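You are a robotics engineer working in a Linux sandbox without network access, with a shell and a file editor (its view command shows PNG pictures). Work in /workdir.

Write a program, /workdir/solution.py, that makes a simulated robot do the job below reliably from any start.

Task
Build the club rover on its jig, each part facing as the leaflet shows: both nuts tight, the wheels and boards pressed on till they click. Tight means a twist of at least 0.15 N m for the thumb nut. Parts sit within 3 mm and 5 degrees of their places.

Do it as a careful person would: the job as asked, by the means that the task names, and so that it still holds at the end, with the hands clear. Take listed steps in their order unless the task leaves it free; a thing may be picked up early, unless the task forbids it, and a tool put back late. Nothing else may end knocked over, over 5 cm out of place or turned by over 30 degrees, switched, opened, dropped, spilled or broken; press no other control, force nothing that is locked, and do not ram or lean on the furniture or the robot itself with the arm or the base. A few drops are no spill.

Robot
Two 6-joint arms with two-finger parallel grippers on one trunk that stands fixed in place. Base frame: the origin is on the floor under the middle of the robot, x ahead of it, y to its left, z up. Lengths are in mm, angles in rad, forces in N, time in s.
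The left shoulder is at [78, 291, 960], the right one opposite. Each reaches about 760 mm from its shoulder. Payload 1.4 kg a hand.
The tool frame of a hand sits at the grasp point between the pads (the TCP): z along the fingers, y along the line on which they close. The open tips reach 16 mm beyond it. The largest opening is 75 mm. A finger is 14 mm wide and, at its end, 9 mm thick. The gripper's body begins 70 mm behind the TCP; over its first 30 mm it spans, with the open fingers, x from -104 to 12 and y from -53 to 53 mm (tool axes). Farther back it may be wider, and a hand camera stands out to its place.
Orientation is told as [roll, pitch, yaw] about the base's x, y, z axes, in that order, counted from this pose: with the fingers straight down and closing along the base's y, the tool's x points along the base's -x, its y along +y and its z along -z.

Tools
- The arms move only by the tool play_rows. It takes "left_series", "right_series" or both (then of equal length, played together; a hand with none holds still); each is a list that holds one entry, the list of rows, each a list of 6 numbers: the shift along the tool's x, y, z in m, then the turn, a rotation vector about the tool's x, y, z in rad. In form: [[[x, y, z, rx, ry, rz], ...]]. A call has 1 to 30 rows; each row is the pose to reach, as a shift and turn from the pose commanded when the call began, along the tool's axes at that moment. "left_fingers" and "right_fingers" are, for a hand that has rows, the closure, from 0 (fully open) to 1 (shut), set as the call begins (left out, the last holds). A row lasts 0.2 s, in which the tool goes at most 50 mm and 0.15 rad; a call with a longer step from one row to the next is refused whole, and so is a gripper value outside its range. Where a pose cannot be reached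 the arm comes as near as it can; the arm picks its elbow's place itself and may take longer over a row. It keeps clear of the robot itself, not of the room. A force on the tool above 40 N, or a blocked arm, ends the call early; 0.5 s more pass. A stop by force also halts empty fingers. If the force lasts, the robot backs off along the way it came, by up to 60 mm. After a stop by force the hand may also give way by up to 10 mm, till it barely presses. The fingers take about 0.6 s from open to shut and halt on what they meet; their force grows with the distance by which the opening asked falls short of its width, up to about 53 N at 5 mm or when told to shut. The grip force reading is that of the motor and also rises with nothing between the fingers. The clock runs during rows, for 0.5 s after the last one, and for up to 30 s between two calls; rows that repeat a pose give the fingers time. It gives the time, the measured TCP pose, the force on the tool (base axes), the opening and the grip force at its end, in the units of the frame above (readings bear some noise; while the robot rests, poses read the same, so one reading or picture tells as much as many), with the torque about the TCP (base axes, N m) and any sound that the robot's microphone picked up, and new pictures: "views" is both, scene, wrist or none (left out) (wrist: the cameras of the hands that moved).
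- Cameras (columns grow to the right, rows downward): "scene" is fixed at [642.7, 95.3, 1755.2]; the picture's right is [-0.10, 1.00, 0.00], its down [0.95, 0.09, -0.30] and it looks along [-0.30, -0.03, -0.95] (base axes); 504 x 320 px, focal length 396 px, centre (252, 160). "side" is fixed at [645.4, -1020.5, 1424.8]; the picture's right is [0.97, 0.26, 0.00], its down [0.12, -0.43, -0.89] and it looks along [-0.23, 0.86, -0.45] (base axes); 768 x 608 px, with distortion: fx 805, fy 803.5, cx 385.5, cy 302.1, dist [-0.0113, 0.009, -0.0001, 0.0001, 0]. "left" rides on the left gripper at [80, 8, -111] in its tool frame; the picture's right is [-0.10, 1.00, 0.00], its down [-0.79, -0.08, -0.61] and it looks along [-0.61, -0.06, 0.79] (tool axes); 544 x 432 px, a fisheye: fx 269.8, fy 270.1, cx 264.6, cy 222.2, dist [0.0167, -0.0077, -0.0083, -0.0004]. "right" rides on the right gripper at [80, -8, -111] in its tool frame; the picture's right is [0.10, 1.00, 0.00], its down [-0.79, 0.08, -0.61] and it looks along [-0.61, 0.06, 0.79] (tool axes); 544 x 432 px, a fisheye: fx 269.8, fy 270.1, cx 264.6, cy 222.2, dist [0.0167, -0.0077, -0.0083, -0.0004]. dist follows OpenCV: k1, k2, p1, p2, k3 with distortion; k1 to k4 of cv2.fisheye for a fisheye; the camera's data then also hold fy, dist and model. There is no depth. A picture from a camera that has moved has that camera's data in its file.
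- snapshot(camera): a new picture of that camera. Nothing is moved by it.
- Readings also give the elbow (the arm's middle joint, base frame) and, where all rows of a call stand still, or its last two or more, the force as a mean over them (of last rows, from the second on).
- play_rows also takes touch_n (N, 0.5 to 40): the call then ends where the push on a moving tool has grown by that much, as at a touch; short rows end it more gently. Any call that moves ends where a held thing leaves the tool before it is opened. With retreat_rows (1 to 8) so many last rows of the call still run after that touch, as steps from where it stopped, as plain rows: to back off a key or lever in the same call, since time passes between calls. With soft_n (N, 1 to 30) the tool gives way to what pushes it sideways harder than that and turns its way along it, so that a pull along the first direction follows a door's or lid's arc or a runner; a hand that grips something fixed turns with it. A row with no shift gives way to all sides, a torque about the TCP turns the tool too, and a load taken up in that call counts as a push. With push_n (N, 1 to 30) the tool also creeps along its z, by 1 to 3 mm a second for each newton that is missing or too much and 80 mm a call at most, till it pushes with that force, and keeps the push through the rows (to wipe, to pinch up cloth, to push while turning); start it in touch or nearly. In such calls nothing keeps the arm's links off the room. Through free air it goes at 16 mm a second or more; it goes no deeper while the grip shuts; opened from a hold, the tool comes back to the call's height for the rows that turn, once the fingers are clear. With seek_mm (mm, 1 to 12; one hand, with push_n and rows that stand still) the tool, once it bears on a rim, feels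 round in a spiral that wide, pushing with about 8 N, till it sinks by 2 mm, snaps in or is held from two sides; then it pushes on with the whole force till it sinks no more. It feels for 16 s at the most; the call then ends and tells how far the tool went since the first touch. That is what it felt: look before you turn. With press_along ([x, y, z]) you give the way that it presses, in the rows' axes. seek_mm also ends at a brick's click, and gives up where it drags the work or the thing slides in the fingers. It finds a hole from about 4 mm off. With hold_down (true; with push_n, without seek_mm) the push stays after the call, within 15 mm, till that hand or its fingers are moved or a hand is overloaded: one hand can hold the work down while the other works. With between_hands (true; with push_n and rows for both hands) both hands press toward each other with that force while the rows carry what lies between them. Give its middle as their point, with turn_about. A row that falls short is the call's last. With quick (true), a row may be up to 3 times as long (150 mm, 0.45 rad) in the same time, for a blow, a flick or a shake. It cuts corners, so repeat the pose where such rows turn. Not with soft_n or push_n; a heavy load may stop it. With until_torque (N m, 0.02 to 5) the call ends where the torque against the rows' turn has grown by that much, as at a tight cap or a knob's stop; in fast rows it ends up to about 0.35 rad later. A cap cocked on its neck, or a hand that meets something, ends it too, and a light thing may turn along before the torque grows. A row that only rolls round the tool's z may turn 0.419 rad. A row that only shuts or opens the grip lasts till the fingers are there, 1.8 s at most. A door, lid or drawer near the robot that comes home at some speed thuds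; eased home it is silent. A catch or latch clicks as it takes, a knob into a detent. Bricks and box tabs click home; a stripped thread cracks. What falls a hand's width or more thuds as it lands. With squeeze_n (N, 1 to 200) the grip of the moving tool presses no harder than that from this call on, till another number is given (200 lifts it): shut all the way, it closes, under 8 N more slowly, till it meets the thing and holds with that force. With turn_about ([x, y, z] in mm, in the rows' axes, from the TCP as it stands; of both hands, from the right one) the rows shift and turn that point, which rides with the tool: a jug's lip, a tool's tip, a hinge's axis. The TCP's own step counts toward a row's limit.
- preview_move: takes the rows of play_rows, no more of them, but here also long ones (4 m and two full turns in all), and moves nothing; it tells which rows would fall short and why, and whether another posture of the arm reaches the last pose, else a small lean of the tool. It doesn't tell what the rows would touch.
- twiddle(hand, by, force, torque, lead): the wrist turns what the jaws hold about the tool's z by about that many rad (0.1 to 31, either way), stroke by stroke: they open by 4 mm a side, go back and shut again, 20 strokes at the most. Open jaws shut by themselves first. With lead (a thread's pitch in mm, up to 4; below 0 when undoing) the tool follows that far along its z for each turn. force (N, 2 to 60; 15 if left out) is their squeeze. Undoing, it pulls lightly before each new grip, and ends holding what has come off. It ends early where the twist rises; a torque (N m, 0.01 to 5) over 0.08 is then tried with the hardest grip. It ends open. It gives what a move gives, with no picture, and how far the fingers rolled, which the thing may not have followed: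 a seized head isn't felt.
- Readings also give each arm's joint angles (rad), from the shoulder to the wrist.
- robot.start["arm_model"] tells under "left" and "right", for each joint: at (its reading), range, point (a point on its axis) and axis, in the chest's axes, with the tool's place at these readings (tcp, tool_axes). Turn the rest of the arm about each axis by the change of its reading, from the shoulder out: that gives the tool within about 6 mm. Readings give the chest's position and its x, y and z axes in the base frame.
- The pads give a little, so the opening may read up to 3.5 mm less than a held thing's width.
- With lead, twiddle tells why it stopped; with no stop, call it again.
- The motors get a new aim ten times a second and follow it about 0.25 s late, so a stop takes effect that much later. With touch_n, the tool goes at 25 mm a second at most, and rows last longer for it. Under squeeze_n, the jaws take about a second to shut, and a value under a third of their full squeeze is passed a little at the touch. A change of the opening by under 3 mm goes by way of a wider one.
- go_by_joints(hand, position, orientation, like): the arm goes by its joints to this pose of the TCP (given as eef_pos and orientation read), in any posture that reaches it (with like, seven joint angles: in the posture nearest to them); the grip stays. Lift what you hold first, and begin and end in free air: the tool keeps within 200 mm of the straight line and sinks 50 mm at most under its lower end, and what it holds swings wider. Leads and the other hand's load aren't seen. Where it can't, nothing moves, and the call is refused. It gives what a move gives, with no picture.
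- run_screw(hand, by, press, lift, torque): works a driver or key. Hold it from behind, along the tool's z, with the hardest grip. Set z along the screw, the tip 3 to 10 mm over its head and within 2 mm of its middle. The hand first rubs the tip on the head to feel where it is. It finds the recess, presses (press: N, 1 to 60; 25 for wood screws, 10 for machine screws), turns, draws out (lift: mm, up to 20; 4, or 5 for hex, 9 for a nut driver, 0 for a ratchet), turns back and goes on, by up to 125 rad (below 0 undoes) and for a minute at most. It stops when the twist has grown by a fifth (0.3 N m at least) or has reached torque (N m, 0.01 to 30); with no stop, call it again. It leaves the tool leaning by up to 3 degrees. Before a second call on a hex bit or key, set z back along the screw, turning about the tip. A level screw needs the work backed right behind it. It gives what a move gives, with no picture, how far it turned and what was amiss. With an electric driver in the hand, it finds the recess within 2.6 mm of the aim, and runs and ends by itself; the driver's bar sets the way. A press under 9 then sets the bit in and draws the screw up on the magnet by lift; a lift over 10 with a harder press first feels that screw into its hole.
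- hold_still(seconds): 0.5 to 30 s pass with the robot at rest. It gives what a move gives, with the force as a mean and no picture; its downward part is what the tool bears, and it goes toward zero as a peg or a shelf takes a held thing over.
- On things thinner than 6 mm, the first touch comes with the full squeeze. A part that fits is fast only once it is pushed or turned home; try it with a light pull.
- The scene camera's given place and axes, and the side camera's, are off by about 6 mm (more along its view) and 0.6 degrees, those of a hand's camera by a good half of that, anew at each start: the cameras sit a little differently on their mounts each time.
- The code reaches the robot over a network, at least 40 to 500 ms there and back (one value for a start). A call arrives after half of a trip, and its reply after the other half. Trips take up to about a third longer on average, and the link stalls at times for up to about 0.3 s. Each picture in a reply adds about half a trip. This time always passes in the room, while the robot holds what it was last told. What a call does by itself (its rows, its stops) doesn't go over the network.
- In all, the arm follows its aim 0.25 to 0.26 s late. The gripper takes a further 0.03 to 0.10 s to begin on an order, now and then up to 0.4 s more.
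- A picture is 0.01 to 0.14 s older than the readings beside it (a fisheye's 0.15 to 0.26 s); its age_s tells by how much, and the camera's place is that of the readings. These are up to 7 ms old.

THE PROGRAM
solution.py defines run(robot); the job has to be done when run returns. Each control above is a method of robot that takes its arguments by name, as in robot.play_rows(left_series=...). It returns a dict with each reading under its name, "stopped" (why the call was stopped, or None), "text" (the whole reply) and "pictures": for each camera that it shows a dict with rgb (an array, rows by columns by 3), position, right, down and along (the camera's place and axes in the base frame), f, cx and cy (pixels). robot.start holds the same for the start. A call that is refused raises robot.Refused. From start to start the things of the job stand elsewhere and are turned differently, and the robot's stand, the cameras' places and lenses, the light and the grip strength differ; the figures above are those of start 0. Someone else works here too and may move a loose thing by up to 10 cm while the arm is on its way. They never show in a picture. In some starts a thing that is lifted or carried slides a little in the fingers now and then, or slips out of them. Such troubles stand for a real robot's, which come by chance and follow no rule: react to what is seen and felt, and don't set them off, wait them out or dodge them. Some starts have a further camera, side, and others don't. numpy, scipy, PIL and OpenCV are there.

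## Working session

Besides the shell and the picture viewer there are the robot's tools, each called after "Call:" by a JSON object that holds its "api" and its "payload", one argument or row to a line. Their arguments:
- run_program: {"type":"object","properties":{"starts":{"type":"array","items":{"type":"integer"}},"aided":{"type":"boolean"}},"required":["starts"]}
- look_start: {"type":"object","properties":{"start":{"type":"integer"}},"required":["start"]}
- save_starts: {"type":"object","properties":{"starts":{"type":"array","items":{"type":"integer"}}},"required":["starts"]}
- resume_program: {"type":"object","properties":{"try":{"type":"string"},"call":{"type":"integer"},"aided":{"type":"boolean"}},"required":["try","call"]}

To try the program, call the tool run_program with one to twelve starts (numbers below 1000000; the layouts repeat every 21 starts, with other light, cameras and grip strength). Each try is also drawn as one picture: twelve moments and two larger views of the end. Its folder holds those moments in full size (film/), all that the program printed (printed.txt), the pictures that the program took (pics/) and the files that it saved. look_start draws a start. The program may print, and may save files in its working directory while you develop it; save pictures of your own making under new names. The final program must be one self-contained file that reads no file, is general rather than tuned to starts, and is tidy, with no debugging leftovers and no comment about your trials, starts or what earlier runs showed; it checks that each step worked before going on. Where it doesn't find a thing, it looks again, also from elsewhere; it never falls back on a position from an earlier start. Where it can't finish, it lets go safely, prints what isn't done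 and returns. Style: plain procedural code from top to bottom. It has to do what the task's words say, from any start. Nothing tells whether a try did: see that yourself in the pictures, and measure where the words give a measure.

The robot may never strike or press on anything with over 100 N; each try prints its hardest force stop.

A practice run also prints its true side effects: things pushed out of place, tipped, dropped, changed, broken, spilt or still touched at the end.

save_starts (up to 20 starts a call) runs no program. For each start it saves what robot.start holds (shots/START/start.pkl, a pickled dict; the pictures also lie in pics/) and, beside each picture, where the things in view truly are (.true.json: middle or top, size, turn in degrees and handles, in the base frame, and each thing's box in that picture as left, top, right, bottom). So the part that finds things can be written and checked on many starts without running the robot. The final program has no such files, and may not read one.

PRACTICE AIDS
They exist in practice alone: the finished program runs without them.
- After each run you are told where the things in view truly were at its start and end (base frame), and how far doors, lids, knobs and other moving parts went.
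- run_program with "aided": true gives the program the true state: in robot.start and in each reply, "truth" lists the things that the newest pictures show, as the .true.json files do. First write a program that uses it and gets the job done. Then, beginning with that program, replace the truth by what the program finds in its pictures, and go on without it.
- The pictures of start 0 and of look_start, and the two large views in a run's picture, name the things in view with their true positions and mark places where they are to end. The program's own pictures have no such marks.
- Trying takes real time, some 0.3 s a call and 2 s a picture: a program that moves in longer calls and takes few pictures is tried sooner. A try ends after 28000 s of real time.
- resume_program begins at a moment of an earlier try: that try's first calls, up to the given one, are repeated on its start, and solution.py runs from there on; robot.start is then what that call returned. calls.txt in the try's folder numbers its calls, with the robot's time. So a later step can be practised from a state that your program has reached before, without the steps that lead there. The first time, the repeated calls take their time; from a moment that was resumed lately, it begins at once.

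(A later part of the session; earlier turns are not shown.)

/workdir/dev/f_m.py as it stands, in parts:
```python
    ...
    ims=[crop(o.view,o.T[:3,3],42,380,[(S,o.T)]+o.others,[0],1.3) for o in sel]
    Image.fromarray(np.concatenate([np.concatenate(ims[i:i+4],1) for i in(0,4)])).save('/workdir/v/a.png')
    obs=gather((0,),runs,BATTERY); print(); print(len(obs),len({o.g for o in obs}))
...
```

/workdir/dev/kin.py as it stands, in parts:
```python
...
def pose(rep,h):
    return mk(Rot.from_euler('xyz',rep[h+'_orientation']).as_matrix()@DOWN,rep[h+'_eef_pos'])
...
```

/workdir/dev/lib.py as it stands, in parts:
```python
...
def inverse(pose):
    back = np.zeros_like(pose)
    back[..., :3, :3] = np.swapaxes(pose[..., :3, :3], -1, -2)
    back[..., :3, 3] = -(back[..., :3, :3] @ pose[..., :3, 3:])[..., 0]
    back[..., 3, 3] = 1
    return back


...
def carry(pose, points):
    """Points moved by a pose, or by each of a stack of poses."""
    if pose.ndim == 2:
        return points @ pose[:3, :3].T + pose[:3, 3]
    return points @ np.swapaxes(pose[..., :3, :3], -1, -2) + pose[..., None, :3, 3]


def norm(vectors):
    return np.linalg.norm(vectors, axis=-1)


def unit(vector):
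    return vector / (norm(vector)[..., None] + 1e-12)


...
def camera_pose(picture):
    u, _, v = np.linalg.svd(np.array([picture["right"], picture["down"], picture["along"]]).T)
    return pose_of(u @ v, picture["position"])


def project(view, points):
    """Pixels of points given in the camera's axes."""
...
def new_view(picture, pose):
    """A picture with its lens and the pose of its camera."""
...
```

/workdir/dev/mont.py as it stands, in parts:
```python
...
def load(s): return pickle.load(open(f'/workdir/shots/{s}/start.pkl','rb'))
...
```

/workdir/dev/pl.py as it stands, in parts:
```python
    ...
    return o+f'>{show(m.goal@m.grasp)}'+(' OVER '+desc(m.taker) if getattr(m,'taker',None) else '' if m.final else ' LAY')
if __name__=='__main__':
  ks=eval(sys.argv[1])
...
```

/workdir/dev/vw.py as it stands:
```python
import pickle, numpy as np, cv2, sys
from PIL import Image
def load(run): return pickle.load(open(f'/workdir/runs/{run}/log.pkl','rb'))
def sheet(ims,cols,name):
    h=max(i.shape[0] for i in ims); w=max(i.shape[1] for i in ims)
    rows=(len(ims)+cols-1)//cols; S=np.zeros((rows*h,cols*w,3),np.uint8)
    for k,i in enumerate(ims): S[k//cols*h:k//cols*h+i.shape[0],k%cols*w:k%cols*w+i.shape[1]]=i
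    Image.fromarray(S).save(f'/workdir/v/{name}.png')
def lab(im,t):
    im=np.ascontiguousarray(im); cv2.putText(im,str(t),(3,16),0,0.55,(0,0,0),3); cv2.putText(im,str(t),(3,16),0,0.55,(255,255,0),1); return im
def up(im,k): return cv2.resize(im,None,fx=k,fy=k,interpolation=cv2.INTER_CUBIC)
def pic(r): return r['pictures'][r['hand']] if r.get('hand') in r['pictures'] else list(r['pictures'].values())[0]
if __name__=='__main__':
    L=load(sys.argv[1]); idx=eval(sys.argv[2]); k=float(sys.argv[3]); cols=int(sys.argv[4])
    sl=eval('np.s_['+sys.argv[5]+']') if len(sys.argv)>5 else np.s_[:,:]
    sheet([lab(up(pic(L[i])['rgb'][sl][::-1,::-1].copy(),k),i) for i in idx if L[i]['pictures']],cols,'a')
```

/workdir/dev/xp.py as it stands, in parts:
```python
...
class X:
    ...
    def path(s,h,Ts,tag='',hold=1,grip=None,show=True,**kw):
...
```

View /workdir/runs/066_start478/film.png

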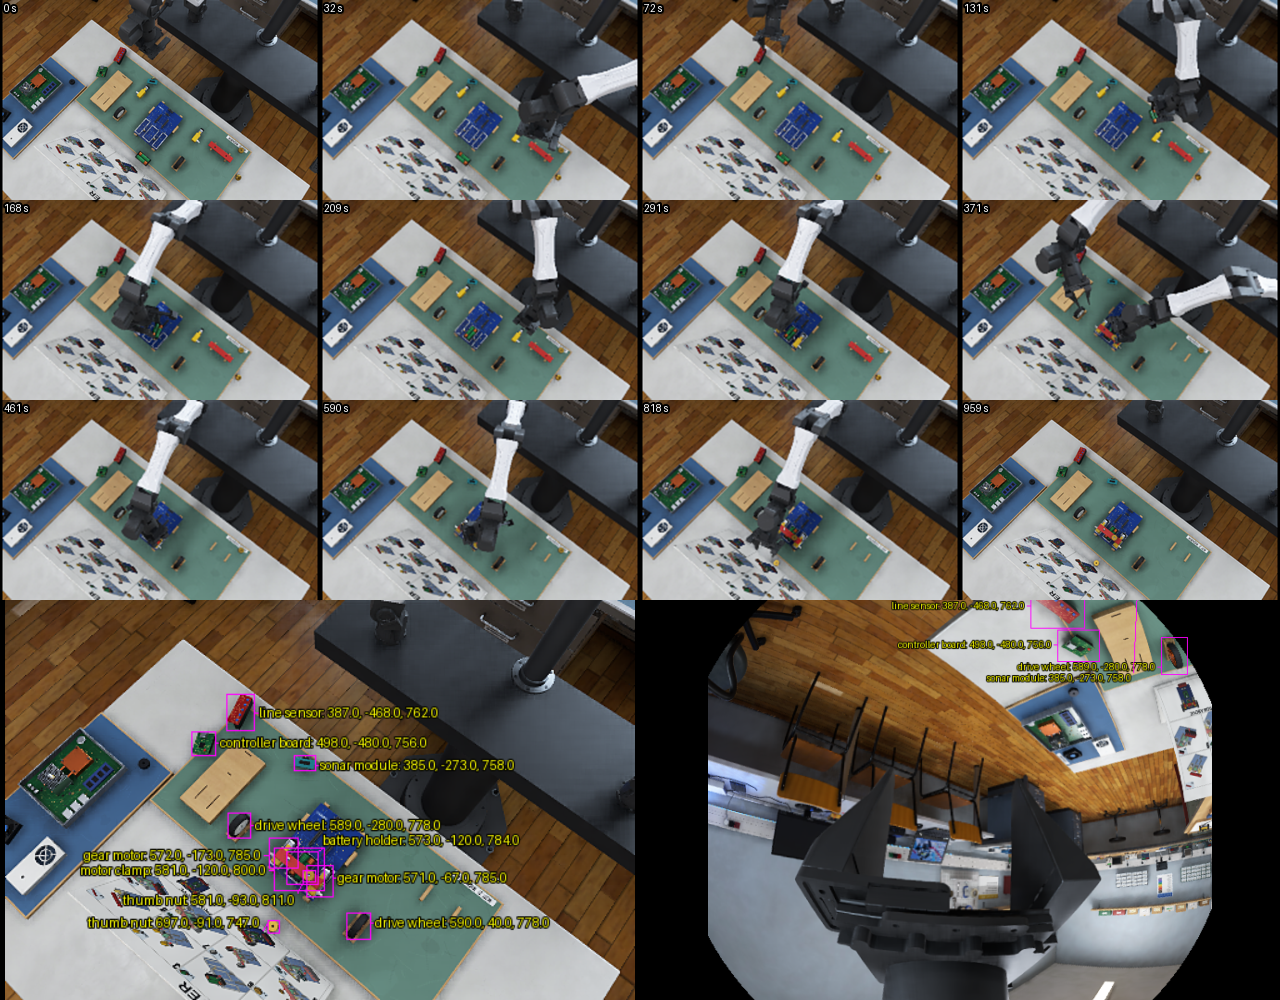

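View /workdir/runs/066_start474/film.png

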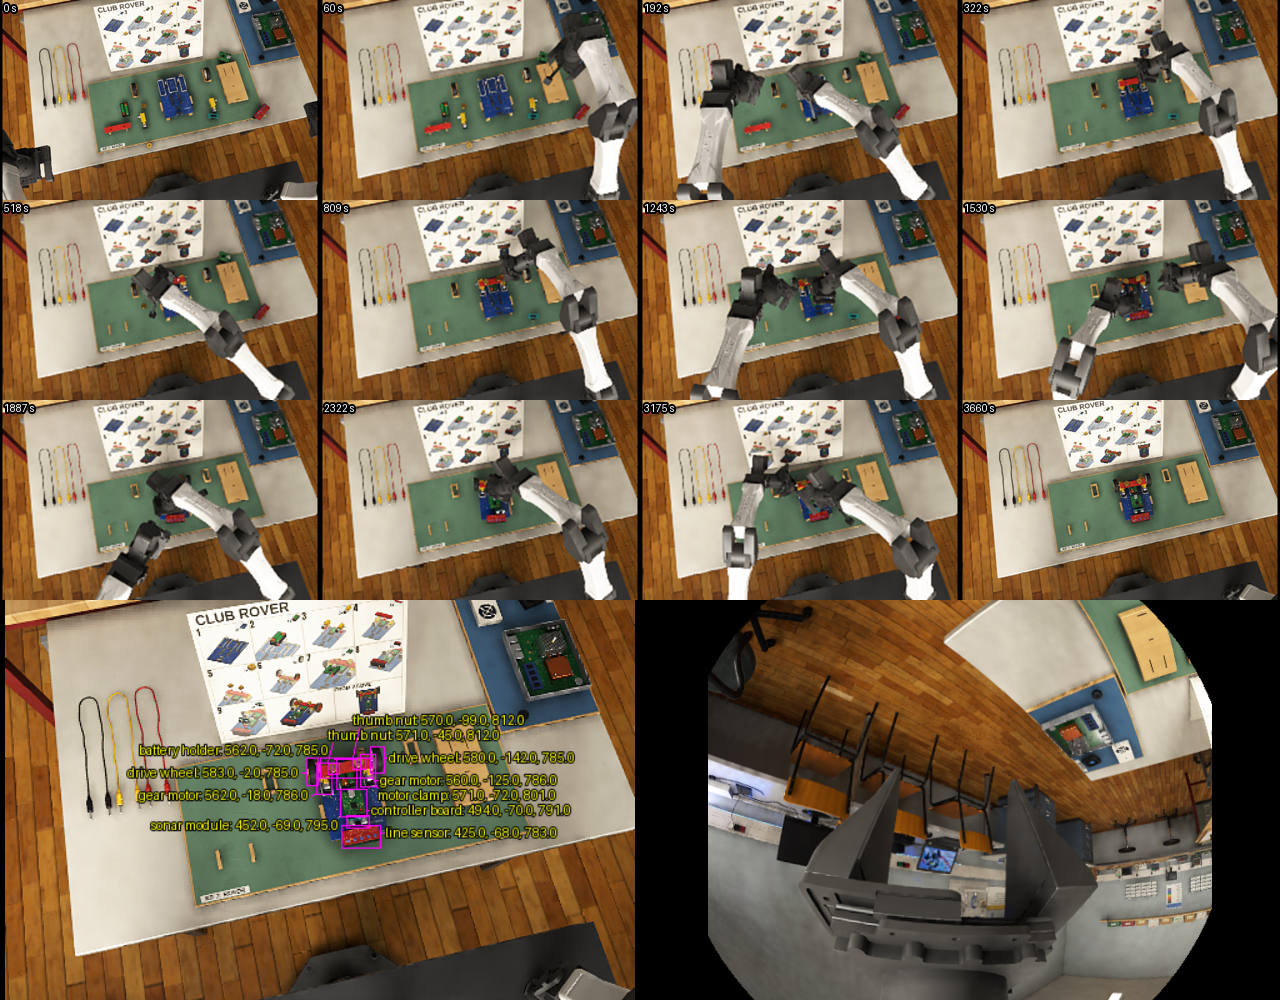

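```bash
cd /workdir; ls runs/066_start478/pics | grep png | tr '\n' ' '; echo; sed -n 225,300p runs/066_start478/calls.txt | awk '{printf "%s %s %s; ",$1,$2,$4}'; echo; cat dev/dv.py; cat dev/ex.py; cat dev/full.py
```

```text
000_left.png 000_right.png 000_scene.png 000_side.png 008_left.png 010_left.png 013_left.png 015_left.png 018_left.png 020_right.png 024_right.png 027_right.png 029_right.png 032_right.png 035_right.png 038_right.png 040_right.png 044_right.png 054_right.png 057_right.png 065_right.png 068_right.png 070_right.png 079_right.png 081_left.png 094_right.png 095_left.png 099_right.png 107_right.png 110_left.png 120_right.png 121_left.png 124_right.png 133_right.png 135_left.png 145_right.png 146_left.png 150_right.png 156_right.png 159_left.png 167_right.png 168_left.png 171_left.png 180_left.png 182_right.png 194_left.png 195_right.png 198_right.png 273_right.png 276_left.png 280_right.png 282_right.png 284_right.png 294_right.png 296_left.png 311_right.png 312_left.png 315_right.png 318_right.png 321_left.png 324_right.png 327_right.png 329_right.png 331_right.png 333_right.png 335_right.png 339_right.png 343_left.png 347_left.png 350_right.png 354_right.png 357_right.png 361_right.png 363_right.png 367_right.png 369_right.png 374_right.png 376_right.png 382_right.png 384_right.png 388_right.png 390_right.png 397_right.png 399_right.png 403_right.png 405_right.png 
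225 604.2 play_rows; 226 605.5 play_rows; 227 608.5 play_rows; 228 610.2 play_rows; 229 611.5 play_rows; 230 613.8 play_rows; 231 615.6 play_rows; 232 617.3 play_rows; 233 618.1 snapshot; 234 623.1 play_rows; 235 623.9 snapshot; 236 625.9 go_by_joints; 237 630.4 play_rows; 238 634.0 play_rows; 239 634.8 snapshot; 240 638.7 play_rows; 241 639.5 snapshot; 242 645.7 play_rows; 243 646.5 snapshot; 244 648.5 play_rows; 245 650.2 play_rows; 246 651.5 play_rows; 247 652.9 play_rows; 248 654.2 play_rows; 249 655.9 play_rows; 250 657.5 play_rows; 251 660.9 play_rows; 252 661.7 snapshot; 253 666.9 play_rows; 254 667.7 snapshot; 255 669.8 play_rows; 256 672.0 play_rows; 257 673.5 play_rows; 258 675.0 play_rows; 259 676.5 play_rows; 260 678.1 play_rows; 261 679.6 play_rows; 262 681.1 play_rows; 263 682.7 play_rows; 264 684.0 play_rows; 265 685.3 play_rows; 266 686.9 play_rows; 267 688.4 play_rows; 268 690.0 play_rows; 269 690.8 snapshot; 270 691.9 snapshot; 271 694.6 play_rows; 272 695.5 snapshot; 273 700.9 play_rows; 274 704.6 play_rows; 275 705.4 snapshot; 276 714.7 play_rows; 277 719.5 play_rows; 278 720.4 snapshot; 279 725.5 play_rows; 280 729.5 play_rows; 281 730.3 snapshot; 282 733.6 play_rows; 283 734.4 snapshot; 284 739.3 play_rows; 285 740.1 snapshot; 286 743.7 play_rows; 287 744.5 snapshot; 288 751.6 play_rows; 289 752.5 snapshot; 290 755.9 play_rows; 291 756.8 snapshot; 292 766.8 play_rows; 293 768.1 play_rows; 294 770.1 play_rows; 295 770.9 snapshot; 296 776.1 play_rows; 297 781.5 play_rows; 298 782.3 snapshot; 299 791.6 play_rows; 300 793.0 play_rows; 
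# dev helpers on top of lib
from lib import *
import pickle, sys
from vw import sheet, lab, up, load
from tab import things, frame
np.set_printoptions(precision=2,suppress=True,linewidth=170)
def board(s):
    o,a,R=frame(things(s%21)); a=np.round(a/(np.pi/4))*np.pi/4
    return shift(np.round(o))@turn(2,a)
def truth(s,name):
    B=board(s); out=[]
    for t in things(s):
        if t['name']==name: out.append((carry(inverse(B),np.array(t['centre'],float)),np.radians(t['yaw'])-np.arctan2(B[1,0],B[0,0]),t['tilt']))
    return sorted(out,key=lambda o:o[0][0])
def crop(v,p,r,k=400,scene=(),only=None,gain=1.15):
    P=carry(inverse(v.pose),np.asarray(p,float)); D=norm(P); d=P/D; x=unit(np.cross(d,v.pose[2,:3])); y=np.cross(d,x)
    g=np.linspace(-r,r,k); X,Y=np.meshgrid(g,g); u=project(v,P+X[...,None]*x+Y[...,None]*y).astype(np.float32)
    im=np.clip(cv2.remap(v.rgb,u,None,cv2.INTER_CUBIC)*v.gain*gain,0,255).astype(np.uint8); scene=list(scene)
    for j,(S,T) in enumerate(scene):
        if only is not None and j not in only: continue
        R=rays(v,outline(v,S,T,scene[:j]+scene[j+1:]+v.near)[1]); R=R[R@d>.2]; R=R*(D/(R@d))[:,None]
        for a,b in zip(R@x,R@y): cv2.circle(im,(int((a+r)/(2*r)*(k-1)*8),int((b+r)/(2*r)*(k-1)*8)),7,(255,0,255),-1,cv2.LINE_AA,3)
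    return im
def full(v,scene=(),k=1,only=None):
    im=np.clip(v.rgb*v.gain,0,255).astype(np.uint8); im=up(im,k); scene=list(scene)
    for j,(S,T) in enumerate(scene):
        if only is not None and j not in only: continue
        for u in outline(v,S,T,scene[:j]+scene[j+1:]+v.near)[1]: cv2.circle(im,tuple(np.round(((u+.5)*k-.5)*8).astype(int)),5,(255,0,255),-1,cv2.LINE_AA,3)
    return im[::-1,::-1].copy() if v.fisheye else im
def refine(build,par,free,obs,reaches=(4,3,2,2),spread=(3,3,3,.03,.03,.03),step=1.5,psig=2.):
    """obs: Record(view,T,g,others)"""
    par=dict(par); p0=np.array([par[k] for k in free]); h=np.array([.1,.1,.1,.001,.001,.001]); steps=[from_step(e) for e in np.diag(h)]
    groups=sorted({o.g for o in obs}); nf=len(free); B=lambda p:build(Record(**p))
    for reach in reaches:
        S=model(B(par),step); seen=[edge_candidates(o.view,S,o.T,o.others,reach) for o in obs]
        dS=[(model(B({**par,k:par[k]+.05}),step,S.counts).points-S.points)/.05 for k in free]; pts=S.points.copy()
        for sigma in np.geomspace(reach*0.6,0.5,5):
            N=nf+6*len(groups); H=np.diag(np.r_[np.full(nf,1/psig**2),np.tile(1/np.array(spread)**2,len(groups))]); b=np.zeros(N); b[:nf]=(p0-[par[k] for k in free])/psig**2; rs=[];ws=[]
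            for o,(i,u,n,pos,power) in zip(obs,seen):
                v=o.view; A=inverse(v.pose)@o.T; X=pts[i]; u0=project(v,carry(A,X)); g=groups.index(o.g)
                J=np.stack([((project(v,carry(A,X+d[i]*.05))-u0)*n).sum(1)/.05 for d in dS]+[((project(v,carry(A@e,X))-u0)*n).sum(1)/hh for e,hh in zip(steps,h)],1)
                r,w=pull_of_edges(((u0-u)*n).sum(1),pos,power,sigma); rs.append(r);ws.append(w); w=w/sigma**2; ix=np.r_[np.arange(nf),nf+6*g+np.arange(6)]
                H[np.ix_(ix,ix)]+=J.T@(J*w[:,None]); b[ix]+=J.T@(w*r)
            x=np.linalg.solve(H,b)
            for k,d,e in zip(free,dS,x): par[k]+=e; pts+=d*e
            for o in obs: g=groups.index(o.g); o.T=o.T@from_step(x[nf+6*g:nf+6*g+6])
    sd=np.sqrt(np.diag(np.linalg.inv(H))); rs,ws=np.concatenate(rs),np.concatenate(ws)
    print('rms',np.sqrt((ws*rs**2).sum()/ws.sum()).round(2),'inl',ws.mean().round(2),', '.join(f'{k}={par[k]:.1f}'+(f'(±{s:.1f})' if s>.25 else '') for k,s in zip(free,sd)))
    return par
def colours(obs,S):
    acc={}; names=list(PAINTS)
    for o in obs:
        v=o.view; c=project(v,carry(inverse(v.pose)@o.T,S.corners)); lo,hi=np.maximum(c.min(0),0).astype(int),np.minimum(c.max(0),[543,431]).astype(int)
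        if (hi<=lo+2).any(): continue
        U=np.stack(np.meshgrid(np.arange(lo[0],hi[0]),np.arange(lo[1],hi[1])),-1)
        _,paint,thing,_=cast([(S,o.T)]+o.others+v.near,v.pose,rays(v,U.reshape(-1,2))); paint=np.where((thing==0)&in_picture(v,U.reshape(-1,2)),paint,-1).reshape(U.shape[:2]).astype(np.float32)
        ok=(cv2.erode(paint,np.ones((3,3)))==cv2.dilate(paint,np.ones((3,3))))
        for p in np.unique(paint[ok]):
            if p>=0: acc.setdefault(names[int(p)],[]).append(v.image[lo[1]:hi[1],lo[0]:hi[0]][ok&(paint==p)])
    for k,a in acc.items():
        a=np.concatenate(a); t=tone(a); print(k,len(a),np.median(a,0).round().astype(int),'sd',(1.48*np.median(abs(t-np.median(t,0)),0)).round(1),end='; ')
    print()
def oldviews():
    V=pickle.load(open('/workdir/dev/V.pkl','rb')); out={}
    for run,vs in V.items():
        for (i,h),p in vs.items():
            v=new_view(p,shift(0,0,-1)@p['pose']); set_gain(v,p['gain']*[82/80,118/120,1.01]); v.hand=h; v.gap=p['gap']; v.score=p['score']; out[run[:3]+run[9:],i,h[0]]=v
    return out
def newviews(f='V2.pkl'):
    V=pickle.load(open('/workdir/dev/'+f,'rb'))
    for v in V.values(): set_gain(v,v.gain)
    return {k:v for k,v in V.items() if v.sure}
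# experiment helpers: truth-aided starts and logging
from dv import *
import lib, time
class Spy:
    def __init__(s,r): s.r=r; s.start=r.start; s.Refused=r.Refused; s.last=r.start; s.n=0; s.loud=True
    def __getattr__(s,name):
        def f(**k):
            rep=getattr(s.r,name)(**k); s.n+=1
            if name!='snapshot':
                s.last=rep
                extra=[l for l in rep['text'].split('\n') if l and not l.startswith(('left_','right_','chest','time','stops so far','left joints','right joints','truth'))]
                if extra and s.loud: print(' >>',s.n,[e[:150] for e in extra],end=' ')
            return rep
        return f
VIEWS=[]
_hv=lib.hand_view
def hv(job,arm,p):
    v=_hv(job,arm,p); v.tool=actual(job,arm); v.gap=arm.gap; v.q=arm.q; v.call=job.robot.n; v.ogap=job.arms[OTHER[arm.hand]].gap; v.chassis=job.chassis; v.parts=[(p.name,p.pose) for p in job.parts]; VIEWS.append(v); return v
lib.hand_view=hv
def slim(v):
    return Record(**{**vars(v),'image':None,'rgb':cv2.imencode('.jpg',v.rgb,[cv2.IMWRITE_JPEG_QUALITY,97,cv2.IMWRITE_JPEG_SAMPLING_FACTOR,cv2.IMWRITE_JPEG_SAMPLING_FACTOR_444])[1],'near':[],'nearp':[T for _,T in v.near],'ogap':getattr(v,'ogap',75)})
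def fat(v):
    if v.rgb.ndim<3:
        v.rgb=cv2.imdecode(v.rgb,1); P=v.nearp
        v.near=list(zip([gripper(v.gap),gripper(v.ogap),ROBOT_PLATE],P[::2] if len(P) in(2,5) else P))
    set_gain(v,v.gain); return v
def save():
    pickle.dump([slim(v) for v in VIEWS],open('views.pkl','wb'))
def loadviews(run):
    return [fat(v) for v in pickle.load(open(f'/workdir/runs/{run}/views.pkl','rb'))]
NAMES={'battery holder':'battery holder','motor':'gear motor','clamp':'motor clamp','thumb nut':'thumb nut','wheel':'drive wheel','controller':'controller board','line sensor':'line sensor','sonar':'sonar module'}
def rel(T,H):
    d=to_step(inverse(shift(H[:3,3]))@T@inverse(pose_of(H[:3,:3],(0,0,0)))); return np.r_[d[:3],np.degrees(d[3:])].round(1)
def wrench(job,arm):
    r=job.robot.last; R=job.jig[:3,:3].T; return np.r_[R@np.array(r.get(arm.hand+'_mean force',r[arm.hand+'_wrist_force'])),R@np.array(r[arm.hand+'_wrist_torque'])]
def ckpt(job,name):
    d=dict(leaflet=job.leaflet,jig=job.jig,chassis=job.chassis,setting=job.setting,n=job.robot.n,parts=[{k:[slim(x) for x in v] if k=='views' else v for k,v in vars(p).items() if k in('pose','done','tries','fast','spot','views','plain','origin','turns')} for p in job.parts],
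      arms={h:{**vars(a),'held':None if a.held is None else [p is a.held for p in job.parts].index(True)} for h,a in job.arms.items()})
    pickle.dump(d,open(f'ck_{name}.pkl','wb')); print('CKPT',name,job.robot.n,'t',job.robot.last['time_s'])
def restore(robot,run,name):
    d=pickle.load(open(f'/workdir/runs/{run}/ck_{name}.pkl','rb')); job=Record(robot=Spy(robot) if robot else None,heard=[],clicks=sum(p['done'] for p in d['parts'][6:]),jig=d['jig'],chassis=d.get('chassis',EYE),setting=d.get('setting',SETTING),parts=new_parts(),arms={},leaflet=d.get('leaflet',[shift(x,184,0) for x in (-40,40)]))
    if robot: job.robot.n=d['n']
    for p,e in zip(job.parts,d['parts']): vars(p).update(e); p.views=[fat(v) for v in p.views]
    for h,a in d['arms'].items():
        job.arms[h]=Record(**{'lead':np.zeros(6),**a})
        if a['held'] is not None: job.arms[h].held=job.parts[a['held']]
    return job
def layout(robot):
    T=robot.start['truth']; T=T['things'] if isinstance(T,dict) else T
    c=np.array([t['centre'] for t in T if t['name']=='battery holder'][0])
    return int(np.argmin([norm(c-[t['centre'] for t in things(s) if t['name']=='battery holder'][0]) for s in range(21)]))
def show(T):
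    z=T[:3,2]; return f"c{'XYZ'[abs(T[:3,1]).argmax()]} t{np.degrees(np.arccos(-z[2])):.0f}@{np.degrees(np.arctan2(z[1],z[0])):.0f}"
lib.rel,lib.show,lib.wrench=rel,show,wrench
def trial(robot,which,first=None,early=True):
    import traceback
    job=first or start_job(Spy(robot))
    try:
        if first is None: look_round(job); ckpt(job,'0'); early and fetch_early(job); ckpt(job,'E')
        for k in which:
            try: build_in(job,job.parts[k]); press_again(job)
            except Trouble as e: print('GAVE UP',e); recover(job); break
            ckpt(job,str(k+1))
        for arm in job.arms.values():
            with suppress(Trouble): park(job,arm)
    except Exception: traceback.print_exc(file=sys.stdout)
    save(); print('DONE',[(p.name[:8],p.done) for k,p in enumerate(job.parts) if k in which],'t',job.robot.last['time_s'])
    return job
TRACE=[]
_play=lib.play
def play_(job,arm,path,gap=None,**o):
    import inspect
    try: return _play(job,arm,path,gap,**o)
    finally:
        TRACE.append(Record(n=job.robot.n,t=job.robot.last['time_s'],hand=arm.hand,who='<'.join(f.function for f in inspect.stack(0)[1:4]),actual=actual(job,arm),cmd=commanded(job,arm),
            free=true_tool(job,arm,aimed(arm)-arm.lead),gap=arm.gap,w=wrench(job,arm),rows=len(path),q=arm.q,aim=aimed(arm)))
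lib.play=play=play_
_save=save
def save():
    _save(); pickle.dump(TRACE,open('trace.pkl','wb'))
AWK={0:[9,10],1:[9],2:[5],3:[10],5:[5,9],6:[4],8:[10],9:[9,10],10:[8],13:[8,10],14:[8],15:[5,7],16:[0],17:[4],18:[8],20:[8,10]}
def fetchx(robot,which,first=None,rounds=4,early=True):
    import traceback
    job=first or start_job(Spy(robot))
    try:
        if first is None: look_round(job); ckpt(job,'0'); early and fetch_early(job); ckpt(job,'E')
        for k in which:
            part=job.parts[k]
            for n in range(rounds+1):
                try:
                    locate(job,part); print('AT',part.name,part.pose[:3,3].round(),part.pose[2,:3].round(2),'yaw',np.degrees(np.arctan2(part.pose[1,0],part.pose[0,0])).round())
                    ckpt(job,f'{k}_{n}')
                    m=plan_move(job,part)
                    if m is not None and m.final and m.true is None: print('READY',round(m.cost,1)); break
                    if n<rounds: move_part(job,part)
                except Trouble as e:
                    print(e,'; again'); part.tries+=1; recover(job); lose_sight_of(part)
    except Exception: traceback.print_exc(file=sys.stdout)
    save(); print('DONE t',job.robot.last['time_s'])
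    return job
import sys; sys.path.insert(0,'/workdir/dev')
from ex import *
import contextlib
lib.TRIES=12
def run(robot):
    with open('log.txt','w') as f, contextlib.redirect_stdout(f): job=trial(robot,range(11))
    print([p.name for p in job.parts if not p.done])
```

```bash
cd /workdir; ls runs/066_start474/pics | grep png | tr '\n' ' '; echo; grep -n snapshot runs/066_start474/calls.txt | awk '{split($1,a,":"); printf "%s@%s ",a[2],$2}'; cat runs/066_start474/pics/$(ls runs/066_start474/pics | grep json | sed -n 30p)
```

```text
000_left.png 000_right.png 000_scene.png 000_side.png 008_left.png 010_left.png 013_left.png 016_left.png 018_right.png 021_right.png 025_right.png 028_right.png 030_right.png 033_right.png 035_right.png 038_right.png 040_right.png 044_left.png 053_left.png 055_right.png 069_left.png 070_right.png 074_right.png 082_right.png 085_left.png 097_right.png 099_left.png 1000_right.png 1002_right.png 1005_right.png 1007_right.png 1010_left.png 1012_left.png 1014_left.png 1016_left.png 1018_left.png 101_right.png 1020_left.png 1022_left.png 1024_right.png 1026_right.png 1028_right.png 1031_right.png 1033_right.png 1035_right.png 1037_right.png 1039_right.png 103_right.png 1041_right.png 1043_right.png 1045_right.png 1047_right.png 1050_right.png 1052_right.png 1054_right.png 1055_right.png 1057_left.png 1059_left.png 1061_left.png 1063_left.png 1065_left.png 1067_right.png 1069_right.png 106_right.png 1071_right.png 1073_right.png 1075_right.png 1077_right.png 1079_right.png 1081_right.png 1083_right.png 1085_right.png 1087_right.png 1089_right.png 1094_right.png 1096_right.png 1104_right.png 1106_right.png 1108_right.png 1116_right.png 1119_left.png 1121_left.png 112_right.png 1131_left.png 1133_left.png 1135_right.png 1145_left.png 1146_right.png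 1149_right.png 1153_right.png 1155_right.png 1158_right.png 115_left.png 1166_right.png 1168_left.png 1176_right.png 1177_left.png 1182_right.png 1183_left.png 1185_right.png 1191_right.png 1193_right.png 1195_right.png 1202_right.png 1204_left.png 1215_right.png 1216_left.png 1218_right.png 1219_left.png 1230_right.png 1231_left.png 1233_right.png 1234_left.png 1237_left.png 1248_right.png 1249_left.png 1251_right.png 1252_left.png 1263_right.png 1264_left.png 1269_right.png 1270_left.png 1272_left.png 127_right.png 1287_left.png 128_left.png 1290_right.png 1293_left.png 1306_left.png 1308_left.png 1312_right.png 1315_left.png 1323_left.png 1325_right.png 132_right.png 1337_left.png 1338_right.png 1350_left.png 1351_right.png 1353_right.png 1366_left.png 1367_right.png 1379_left.png 1380_right.png 1392_left.png 1393_right.png 1395_right.png 1408_left.png 1409_right.png 140_right.png 1421_left.png 1422_right.png 142_left.png 1438_left.png 1445_left.png 1448_left.png 1451_left.png 1458_left.png 1460_right.png 1469_left.png 1470_right.png 1473_right.png 1475_right.png 1477_right.png 1486_right.png 1489_left.png 1491_left.png 1501_left.png 1503_left.png 1505_right.png 1515_left.png 1516_right.png 1521_left.png 1522_right.png 1525_right.png 1527_right.png 1529_right.png 1542_right.png 1544_right.png 1546_right.png 1548_right.png 154_right.png 1557_right.png 1559_left.png 155_left.png 1572_right.png 1573_left.png 1575_right.png 1579_right.png 1582_left.png 1585_right.png 1593_right.png 1595_right.png 159_right.png 1602_right.png 1604_right.png 1606_right.png 1612_right.png 1614_left.png 161_right.png 1626_right.png 1627_left.png 163_right.png 167_left.png 171_right.png 179_right.png 182_left.png 193_right.png 194_left.png 198_right.png 282_right.png 285_left.png 287_left.png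 291_right.png 293_right.png 302_right.png 305_left.png 316_right.png 317_left.png 320_right.png 391_right.png 393_left.png 395_left.png 406_left.png 408_right.png 421_left.png 422_right.png 424_right.png 434_right.png 436_left.png 449_right.png 450_left.png 452_right.png 460_right.png 462_left.png 474_right.png 475_left.png 478_right.png 480_right.png 482_right.png 489_right.png 491_left.png 500_right.png 501_left.png 503_right.png 506_right.png 508_right.png 516_right.png 519_left.png 521_left.png 530_left.png 533_left.png 535_right.png 545_left.png 546_right.png 548_left.png 549_right.png 558_left.png 559_right.png 561_left.png 562_right.png 564_right.png 572_left.png 573_right.png 575_left.png 576_right.png 586_left.png 587_right.png 589_left.png 590_right.png 600_left.png 601_right.png 603_left.png 604_right.png 606_right.png 616_left.png 617_right.png 620_left.png 621_right.png 631_left.png 632_right.png 634_left.png 635_right.png 643_left.png 644_right.png 650_left.png 657_left.png 661_right.png 664_left.png 671_left.png 675_right.png 677_right.png 685_right.png 687_right.png 689_left.png 702_right.png 703_left.png 712_right.png 713_left.png 715_left.png 731_right.png 732_left.png 741_right.png 742_left.png 745_right.png 746_left.png 758_right.png 759_left.png 761_left.png 773_right.png 774_left.png 790_right.png 791_left.png 803_right.png 804_left.png 810_right.png 817_right.png 819_right.png 821_right.png 829_right.png 832_left.png 834_left.png 844_left.png 846_left.png 848_right.png 858_left.png 859_right.png 861_left.png 862_right.png 863_left.png 864_right.png 880_left.png 881_right.png 883_right.png 900_left.png 901_right.png 904_left.png 905_right.png 915_left.png 916_right.png 918_left.png 919_right.png 933_left.png 934_right.png 936_left.png 937_right.png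 939_right.png 949_left.png 950_right.png 952_left.png 953_right.png 954_left.png 955_right.png 966_left.png 967_right.png 972_left.png 973_right.png 976_right.png 978_right.png 980_right.png 982_right.png 985_left.png 987_left.png 989_left.png 992_right.png 994_right.png 996_right.png 998_right.png 
6@18.1 8@21.9 10@26.2 12@32.5 14@37.1 16@40.9 19@48.5 21@52.3 23@55.9 25@60.4 27@64.2 29@70.9 31@75.5 33@111.1 40@125.6 42@130.2 53@151.5 54@152.8 57@163.7 64@176.2 66@182.0 77@202.5 78@203.8 80@208.2 82@212.6 84@219.8 90@231.4 92@236.2 103@256.4 104@257.7 107@271.3 114@284.5 116@292.1 127@313.0 128@314.3 131@325.6 133@330.3 135@337.3 138@351.1 141@366.6 149@381.8 151@387.6 162@406.9 163@408.2 166@420.1 241@722.8 243@729.2 245@733.2 249@743.5 251@751.0 260@767.0 262@773.7 273@791.9 274@793.2 277@806.2 342@1071.7 344@1078.0 346@1085.3 357@1107.1 359@1113.2 371@1132.8 372@1134.0 374@1142.2 384@1162.5 386@1169.0 398@1188.8 399@1190.1 401@1195.1 409@1215.0 411@1221.2 423@1241.0 424@1242.3 426@1247.2 428@1251.5 430@1258.9 437@1277.3 439@1284.7 448@1300.2 449@1301.5 451@1305.7 453@1310.2 455@1326.1 463@1347.5 466@1356.7 468@1360.7 477@1379.1 479@1384.8 481@1391.6 491@1407.7 492@1409.0 494@1414.6 495@1415.9 504@1430.1 505@1431.5 507@1436.9 508@1438.2 510@1443.0 517@1454.8 518@1456.1 520@1459.4 521@1460.7 531@1476.7 532@1478.0 534@1481.5 535@1483.2 545@1501.2 546@1502.5 548@1505.9 549@1507.5 551@1512.2 561@1528.1 562@1529.5 564@1534.7 565@1536.3 575@1554.0 576@1555.3 578@1558.6 579@1559.9 587@1574.5 588@1575.9 594@1590.3 601@1602.2 604@1612.5 607@1637.1 614@1650.4 618@1661.9 620@1665.6 628@1683.0 630@1688.4 632@1694.7 644@1717.0 645@1718.5 654@1736.5 655@1737.8 657@1742.3 673@1769.1 674@1770.6 683@1784.9 684@1786.5 686@1792.1 687@1793.8 699@1815.3 700@1816.9 702@1822.2 714@1845.5 715@1847.0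 731@1873.7 732@1875.2 743@1895.0 744@1896.7 750@1913.1 757@1924.7 759@1929.4 761@1939.5 769@1957.2 772@1966.8 774@1970.5 783@1988.2 785@1992.8 787@1999.3 797@2015.3 798@2016.8 800@2021.4 801@2022.6 802@2026.0 803@2027.3 819@2055.8 820@2057.1 822@2063.6 839@2091.5 840@2093.1 842@2096.6 843@2098.3 853@2114.5 854@2116.2 856@2119.7 857@2121.5 871@2144.3 872@2146.1 874@2149.5 875@2151.2 877@2157.8 887@2177.4 888@2179.1 890@2182.4 891@2183.8 892@2187.7 893@2189.0 903@2207.4 904@2209.1 909@2219.2 910@2220.6 913@2230.1 915@2234.9 917@2241.9 919@2248.6 922@2263.7 924@2267.7 926@2273.4 929@2284.1 931@2293.9 933@2298.1 935@2304.7 937@2312.8 939@2318.2 941@2323.0 943@2330.1 946@2344.9 948@2353.7 950@2357.1 952@2360.5 954@2364.4 956@2369.1 958@2373.8 960@2378.4 962@2381.9 964@2386.0 967@2394.4 969@2398.8 971@2403.2 973@2409.1 975@2421.0 977@2425.0 979@2432.8 981@2439.6 983@2445.0 985@2449.1 987@2455.9 989@2461.5 990@2462.6 992@2472.1 994@2475.9 996@2480.2 998@2485.0 1000@2489.2 1002@2494.0 1004@2497.4 1006@2501.1 1008@2505.0 1010@2508.7 1012@2514.5 1014@2519.9 1016@2524.1 1018@2531.4 1020@2536.2 1022@2543.3 1024@2554.9 1029@2564.8 1031@2573.1 1038@2588.9 1040@2593.4 1042@2608.6 1050@2626.5 1053@2635.7 1055@2638.9 1065@2658.1 1067@2662.8 1069@2669.9 1079@2686.6 1080@2688.3 1083@2699.7 1087@2706.0 1089@2710.8 1091@2717.1 1099@2730.1 1101@2736.6 1109@2750.1 1110@2751.4 1115@2760.5 1116@2761.8 1118@2769.8 1124@2780.7 1126@2785.5 1128@2792.0 1135@2805.2 1137@2809.5 1148@2828.2 1149@2829.4 1151@2832.7 1152@2834.3 1163@2852.3 1164@2853.5 1166@2856.8 1167@2858.1 1169@2862.8 1180@2881.3 1181@2882.4 1183@2885.8 1184@2887.1 1195@2905.2 1196@2906.4 1201@2914.9 1202@2916.2 1204@2925.3 1218@2953.1 1221@2965.1 1224@2979.0 1237@2999.7 1239@3003.9 1242@3016.0 1245@3030.1 1253@3043.6 1255@3049.6 1267@3069.7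 1268@3071.0 1280@3091.0 1281@3092.4 1283@3096.9 1296@3119.0 1297@3120.4 1309@3140.5 1310@3141.9 1322@3162.2 1323@3163.6 1325@3168.1 1337@3188.3 1338@3189.6 1350@3209.8 1351@3211.2 1367@3245.1 1374@3257.6 1377@3266.5 1380@3277.9 1387@3290.6 1389@3296.7 1398@3311.9 1399@3313.2 1402@3323.1 1404@3327.4 1406@3339.9 1414@3353.5 1417@3362.7 1419@3366.8 1429@3386.7 1431@3391.1 1433@3398.2 1443@3414.4 1444@3415.7 1449@3424.0 1450@3425.3 1453@3434.9 1455@3439.4 1457@3447.1 1470@3467.9 1472@3471.2 1474@3476.2 1476@3481.9 1485@3496.2 1487@3502.7 1499@3522.8 1500@3524.2 1502@3529.2 1506@3535.8 1509@3544.4 1512@3560.8 1520@3575.6 1522@3587.9 1529@3599.8 1531@3604.0 1533@3609.1 1539@3621.2 1541@3628.5 1553@3648.0 1554@3649.2 {"position": [446.3, -192.2, 913.5], "right": [-0.9006, 0.4335, -0.0343], "down": [0.1634, 0.4104, 0.8971], "along": [0.403, 0.8023, -0.4404], "f": 269.8, "cx": 264.6, "cy": 222.2, "fy": 270.1, "dist": [0.0167, -0.0077, -0.0083, -0.0004], "model": "fisheye", "age_s": 0.164}
```

```bash
cd /workdir; cat > dev/cs.py <<'E'
import sys,json,glob,cv2,numpy as np
sys.path.insert(0,'/workdir/dev')
from lib import *
def cr(run,name,p,r,k=320):
    f=glob.glob(f'/workdir/runs/{run}/pics/{name}_*.png')[0]
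    pic=json.load(open(f[:-3]+'json')); pic['rgb']=cv2.imread(f)
    v=new_view(pic,camera_pose(pic))
    P=carry(inverse(v.pose),np.asarray(p,float)); D=norm(P); d=P/D; x=unit(np.cross(d,v.pose[2,:3])); y=np.cross(d,x)
    g=np.linspace(-r,r,k); X,Y=np.meshgrid(g,g); u=project(v,P+X[...,None]*x+Y[...,None]*y).astype(np.float32)
    im=cv2.remap(v.rgb,u,None,cv2.INTER_CUBIC); im=np.clip(255*(im/255.)**0.75,0,255).astype(np.uint8)
    cv2.putText(im,f.split('/')[-1][:-4],(3,14),0,.5,(0,255,255),1); return im
if __name__=='__main__':
    run=sys.argv[1]; p=eval(sys.argv[2]); r=float(sys.argv[3]); n=int(sys.argv[4])
    ims=[cr(run,a,p,r,1600//n) for a in sys.argv[5:]]
    ims+=[ims[0]*0]*(-len(ims)%n)
    cv2.imwrite('/workdir/v/a.png',np.vstack([np.hstack(ims[i:i+n]) for i in range(0,len(ims),n)]))
E
python3 dev/cs.py 066_start478 "(585,-140,810)" 70 4 294 296 311 312 315 318 321 324; cp v/a.png v/b.png
python3 dev/cs.py 066_start474 "(480,-70,785)" 100 5 516 519 521 530 533 535 545 546 548 549 558 559 561 562 564 572 573 575 576 586
```

```text
(no output)
```

View /workdir/v/b.png

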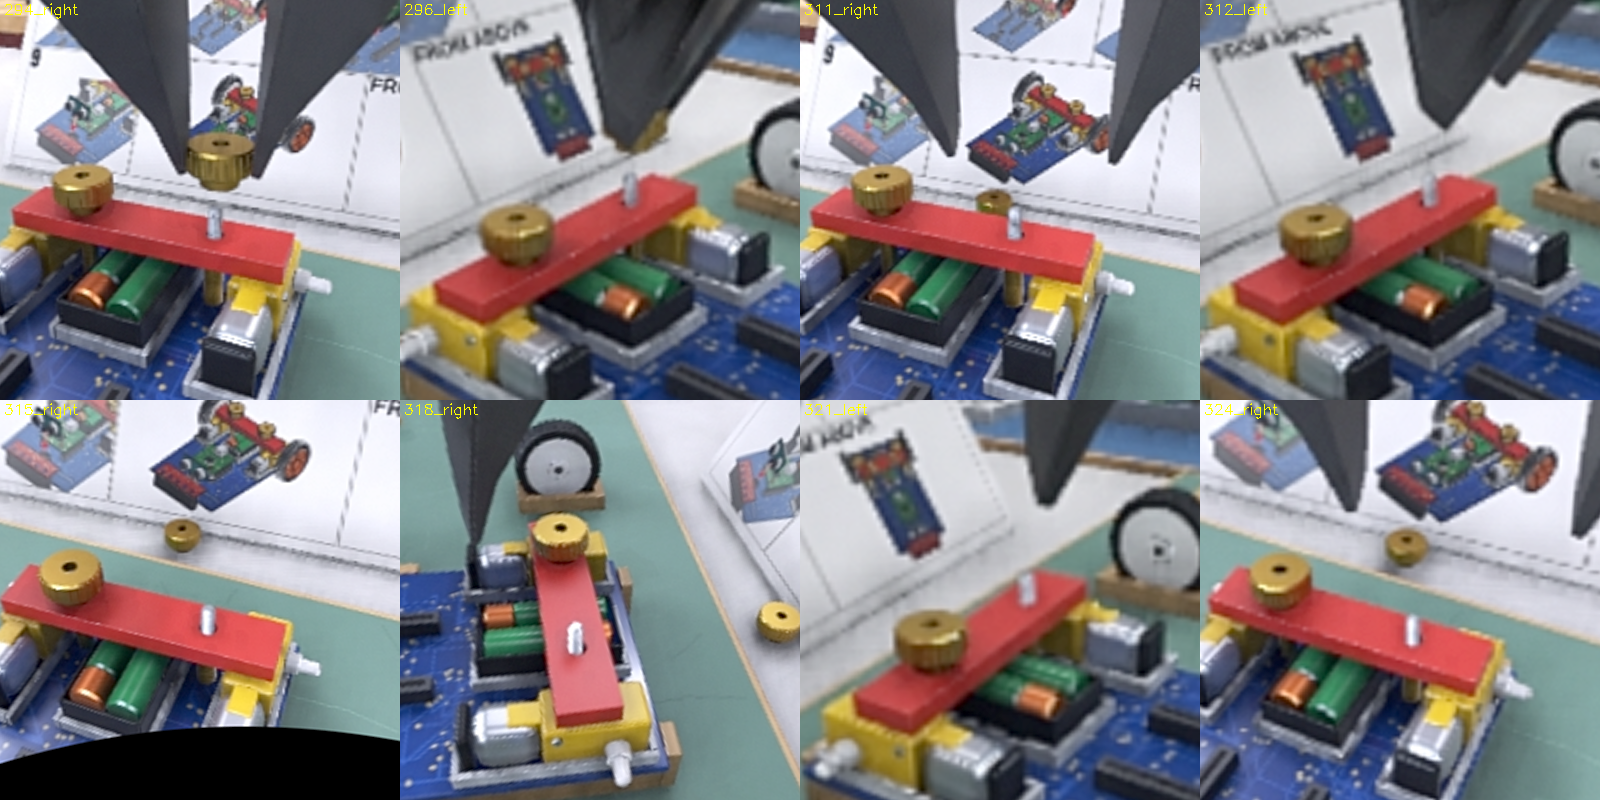

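View /workdir/v/a.png

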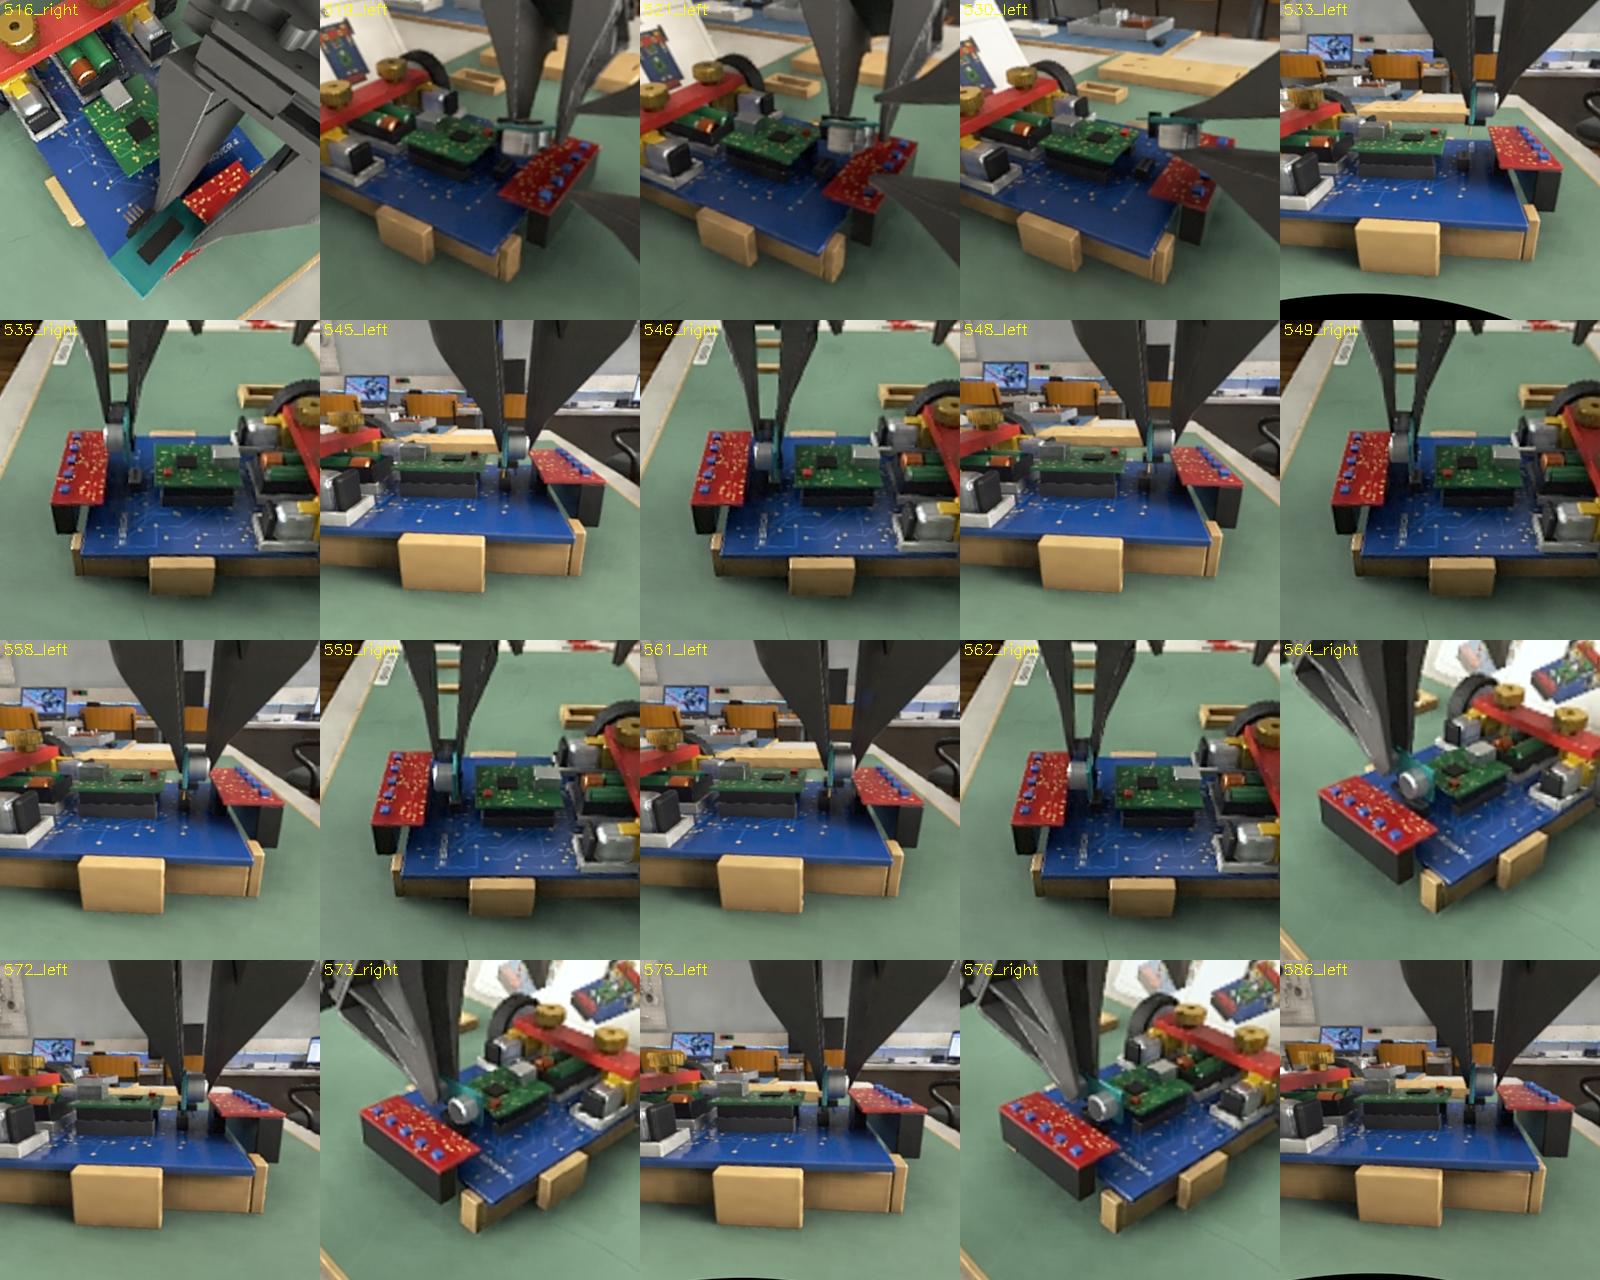

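```bash
cd /workdir; python3 dev/cs.py 066_start474 "(480,-70,785)" 100 6 600 616 631 643 687 689 702 703 712 713 731 732 741 742 745 758 759 773 774 790 791 803 804 810 832 846 858 880 900 915 933 949 966 967 972 973; cp v/a.png v/b.png; python3 dev/cs.py 066_start474 "(462,-70,785)" 30 6 535 546 549 559 562 573 576 587 590 601 604 617 621 632 635 644 533 545 548 558 561 572 575 586 589 600 603 616 620 631
```

```text
(no output)
```

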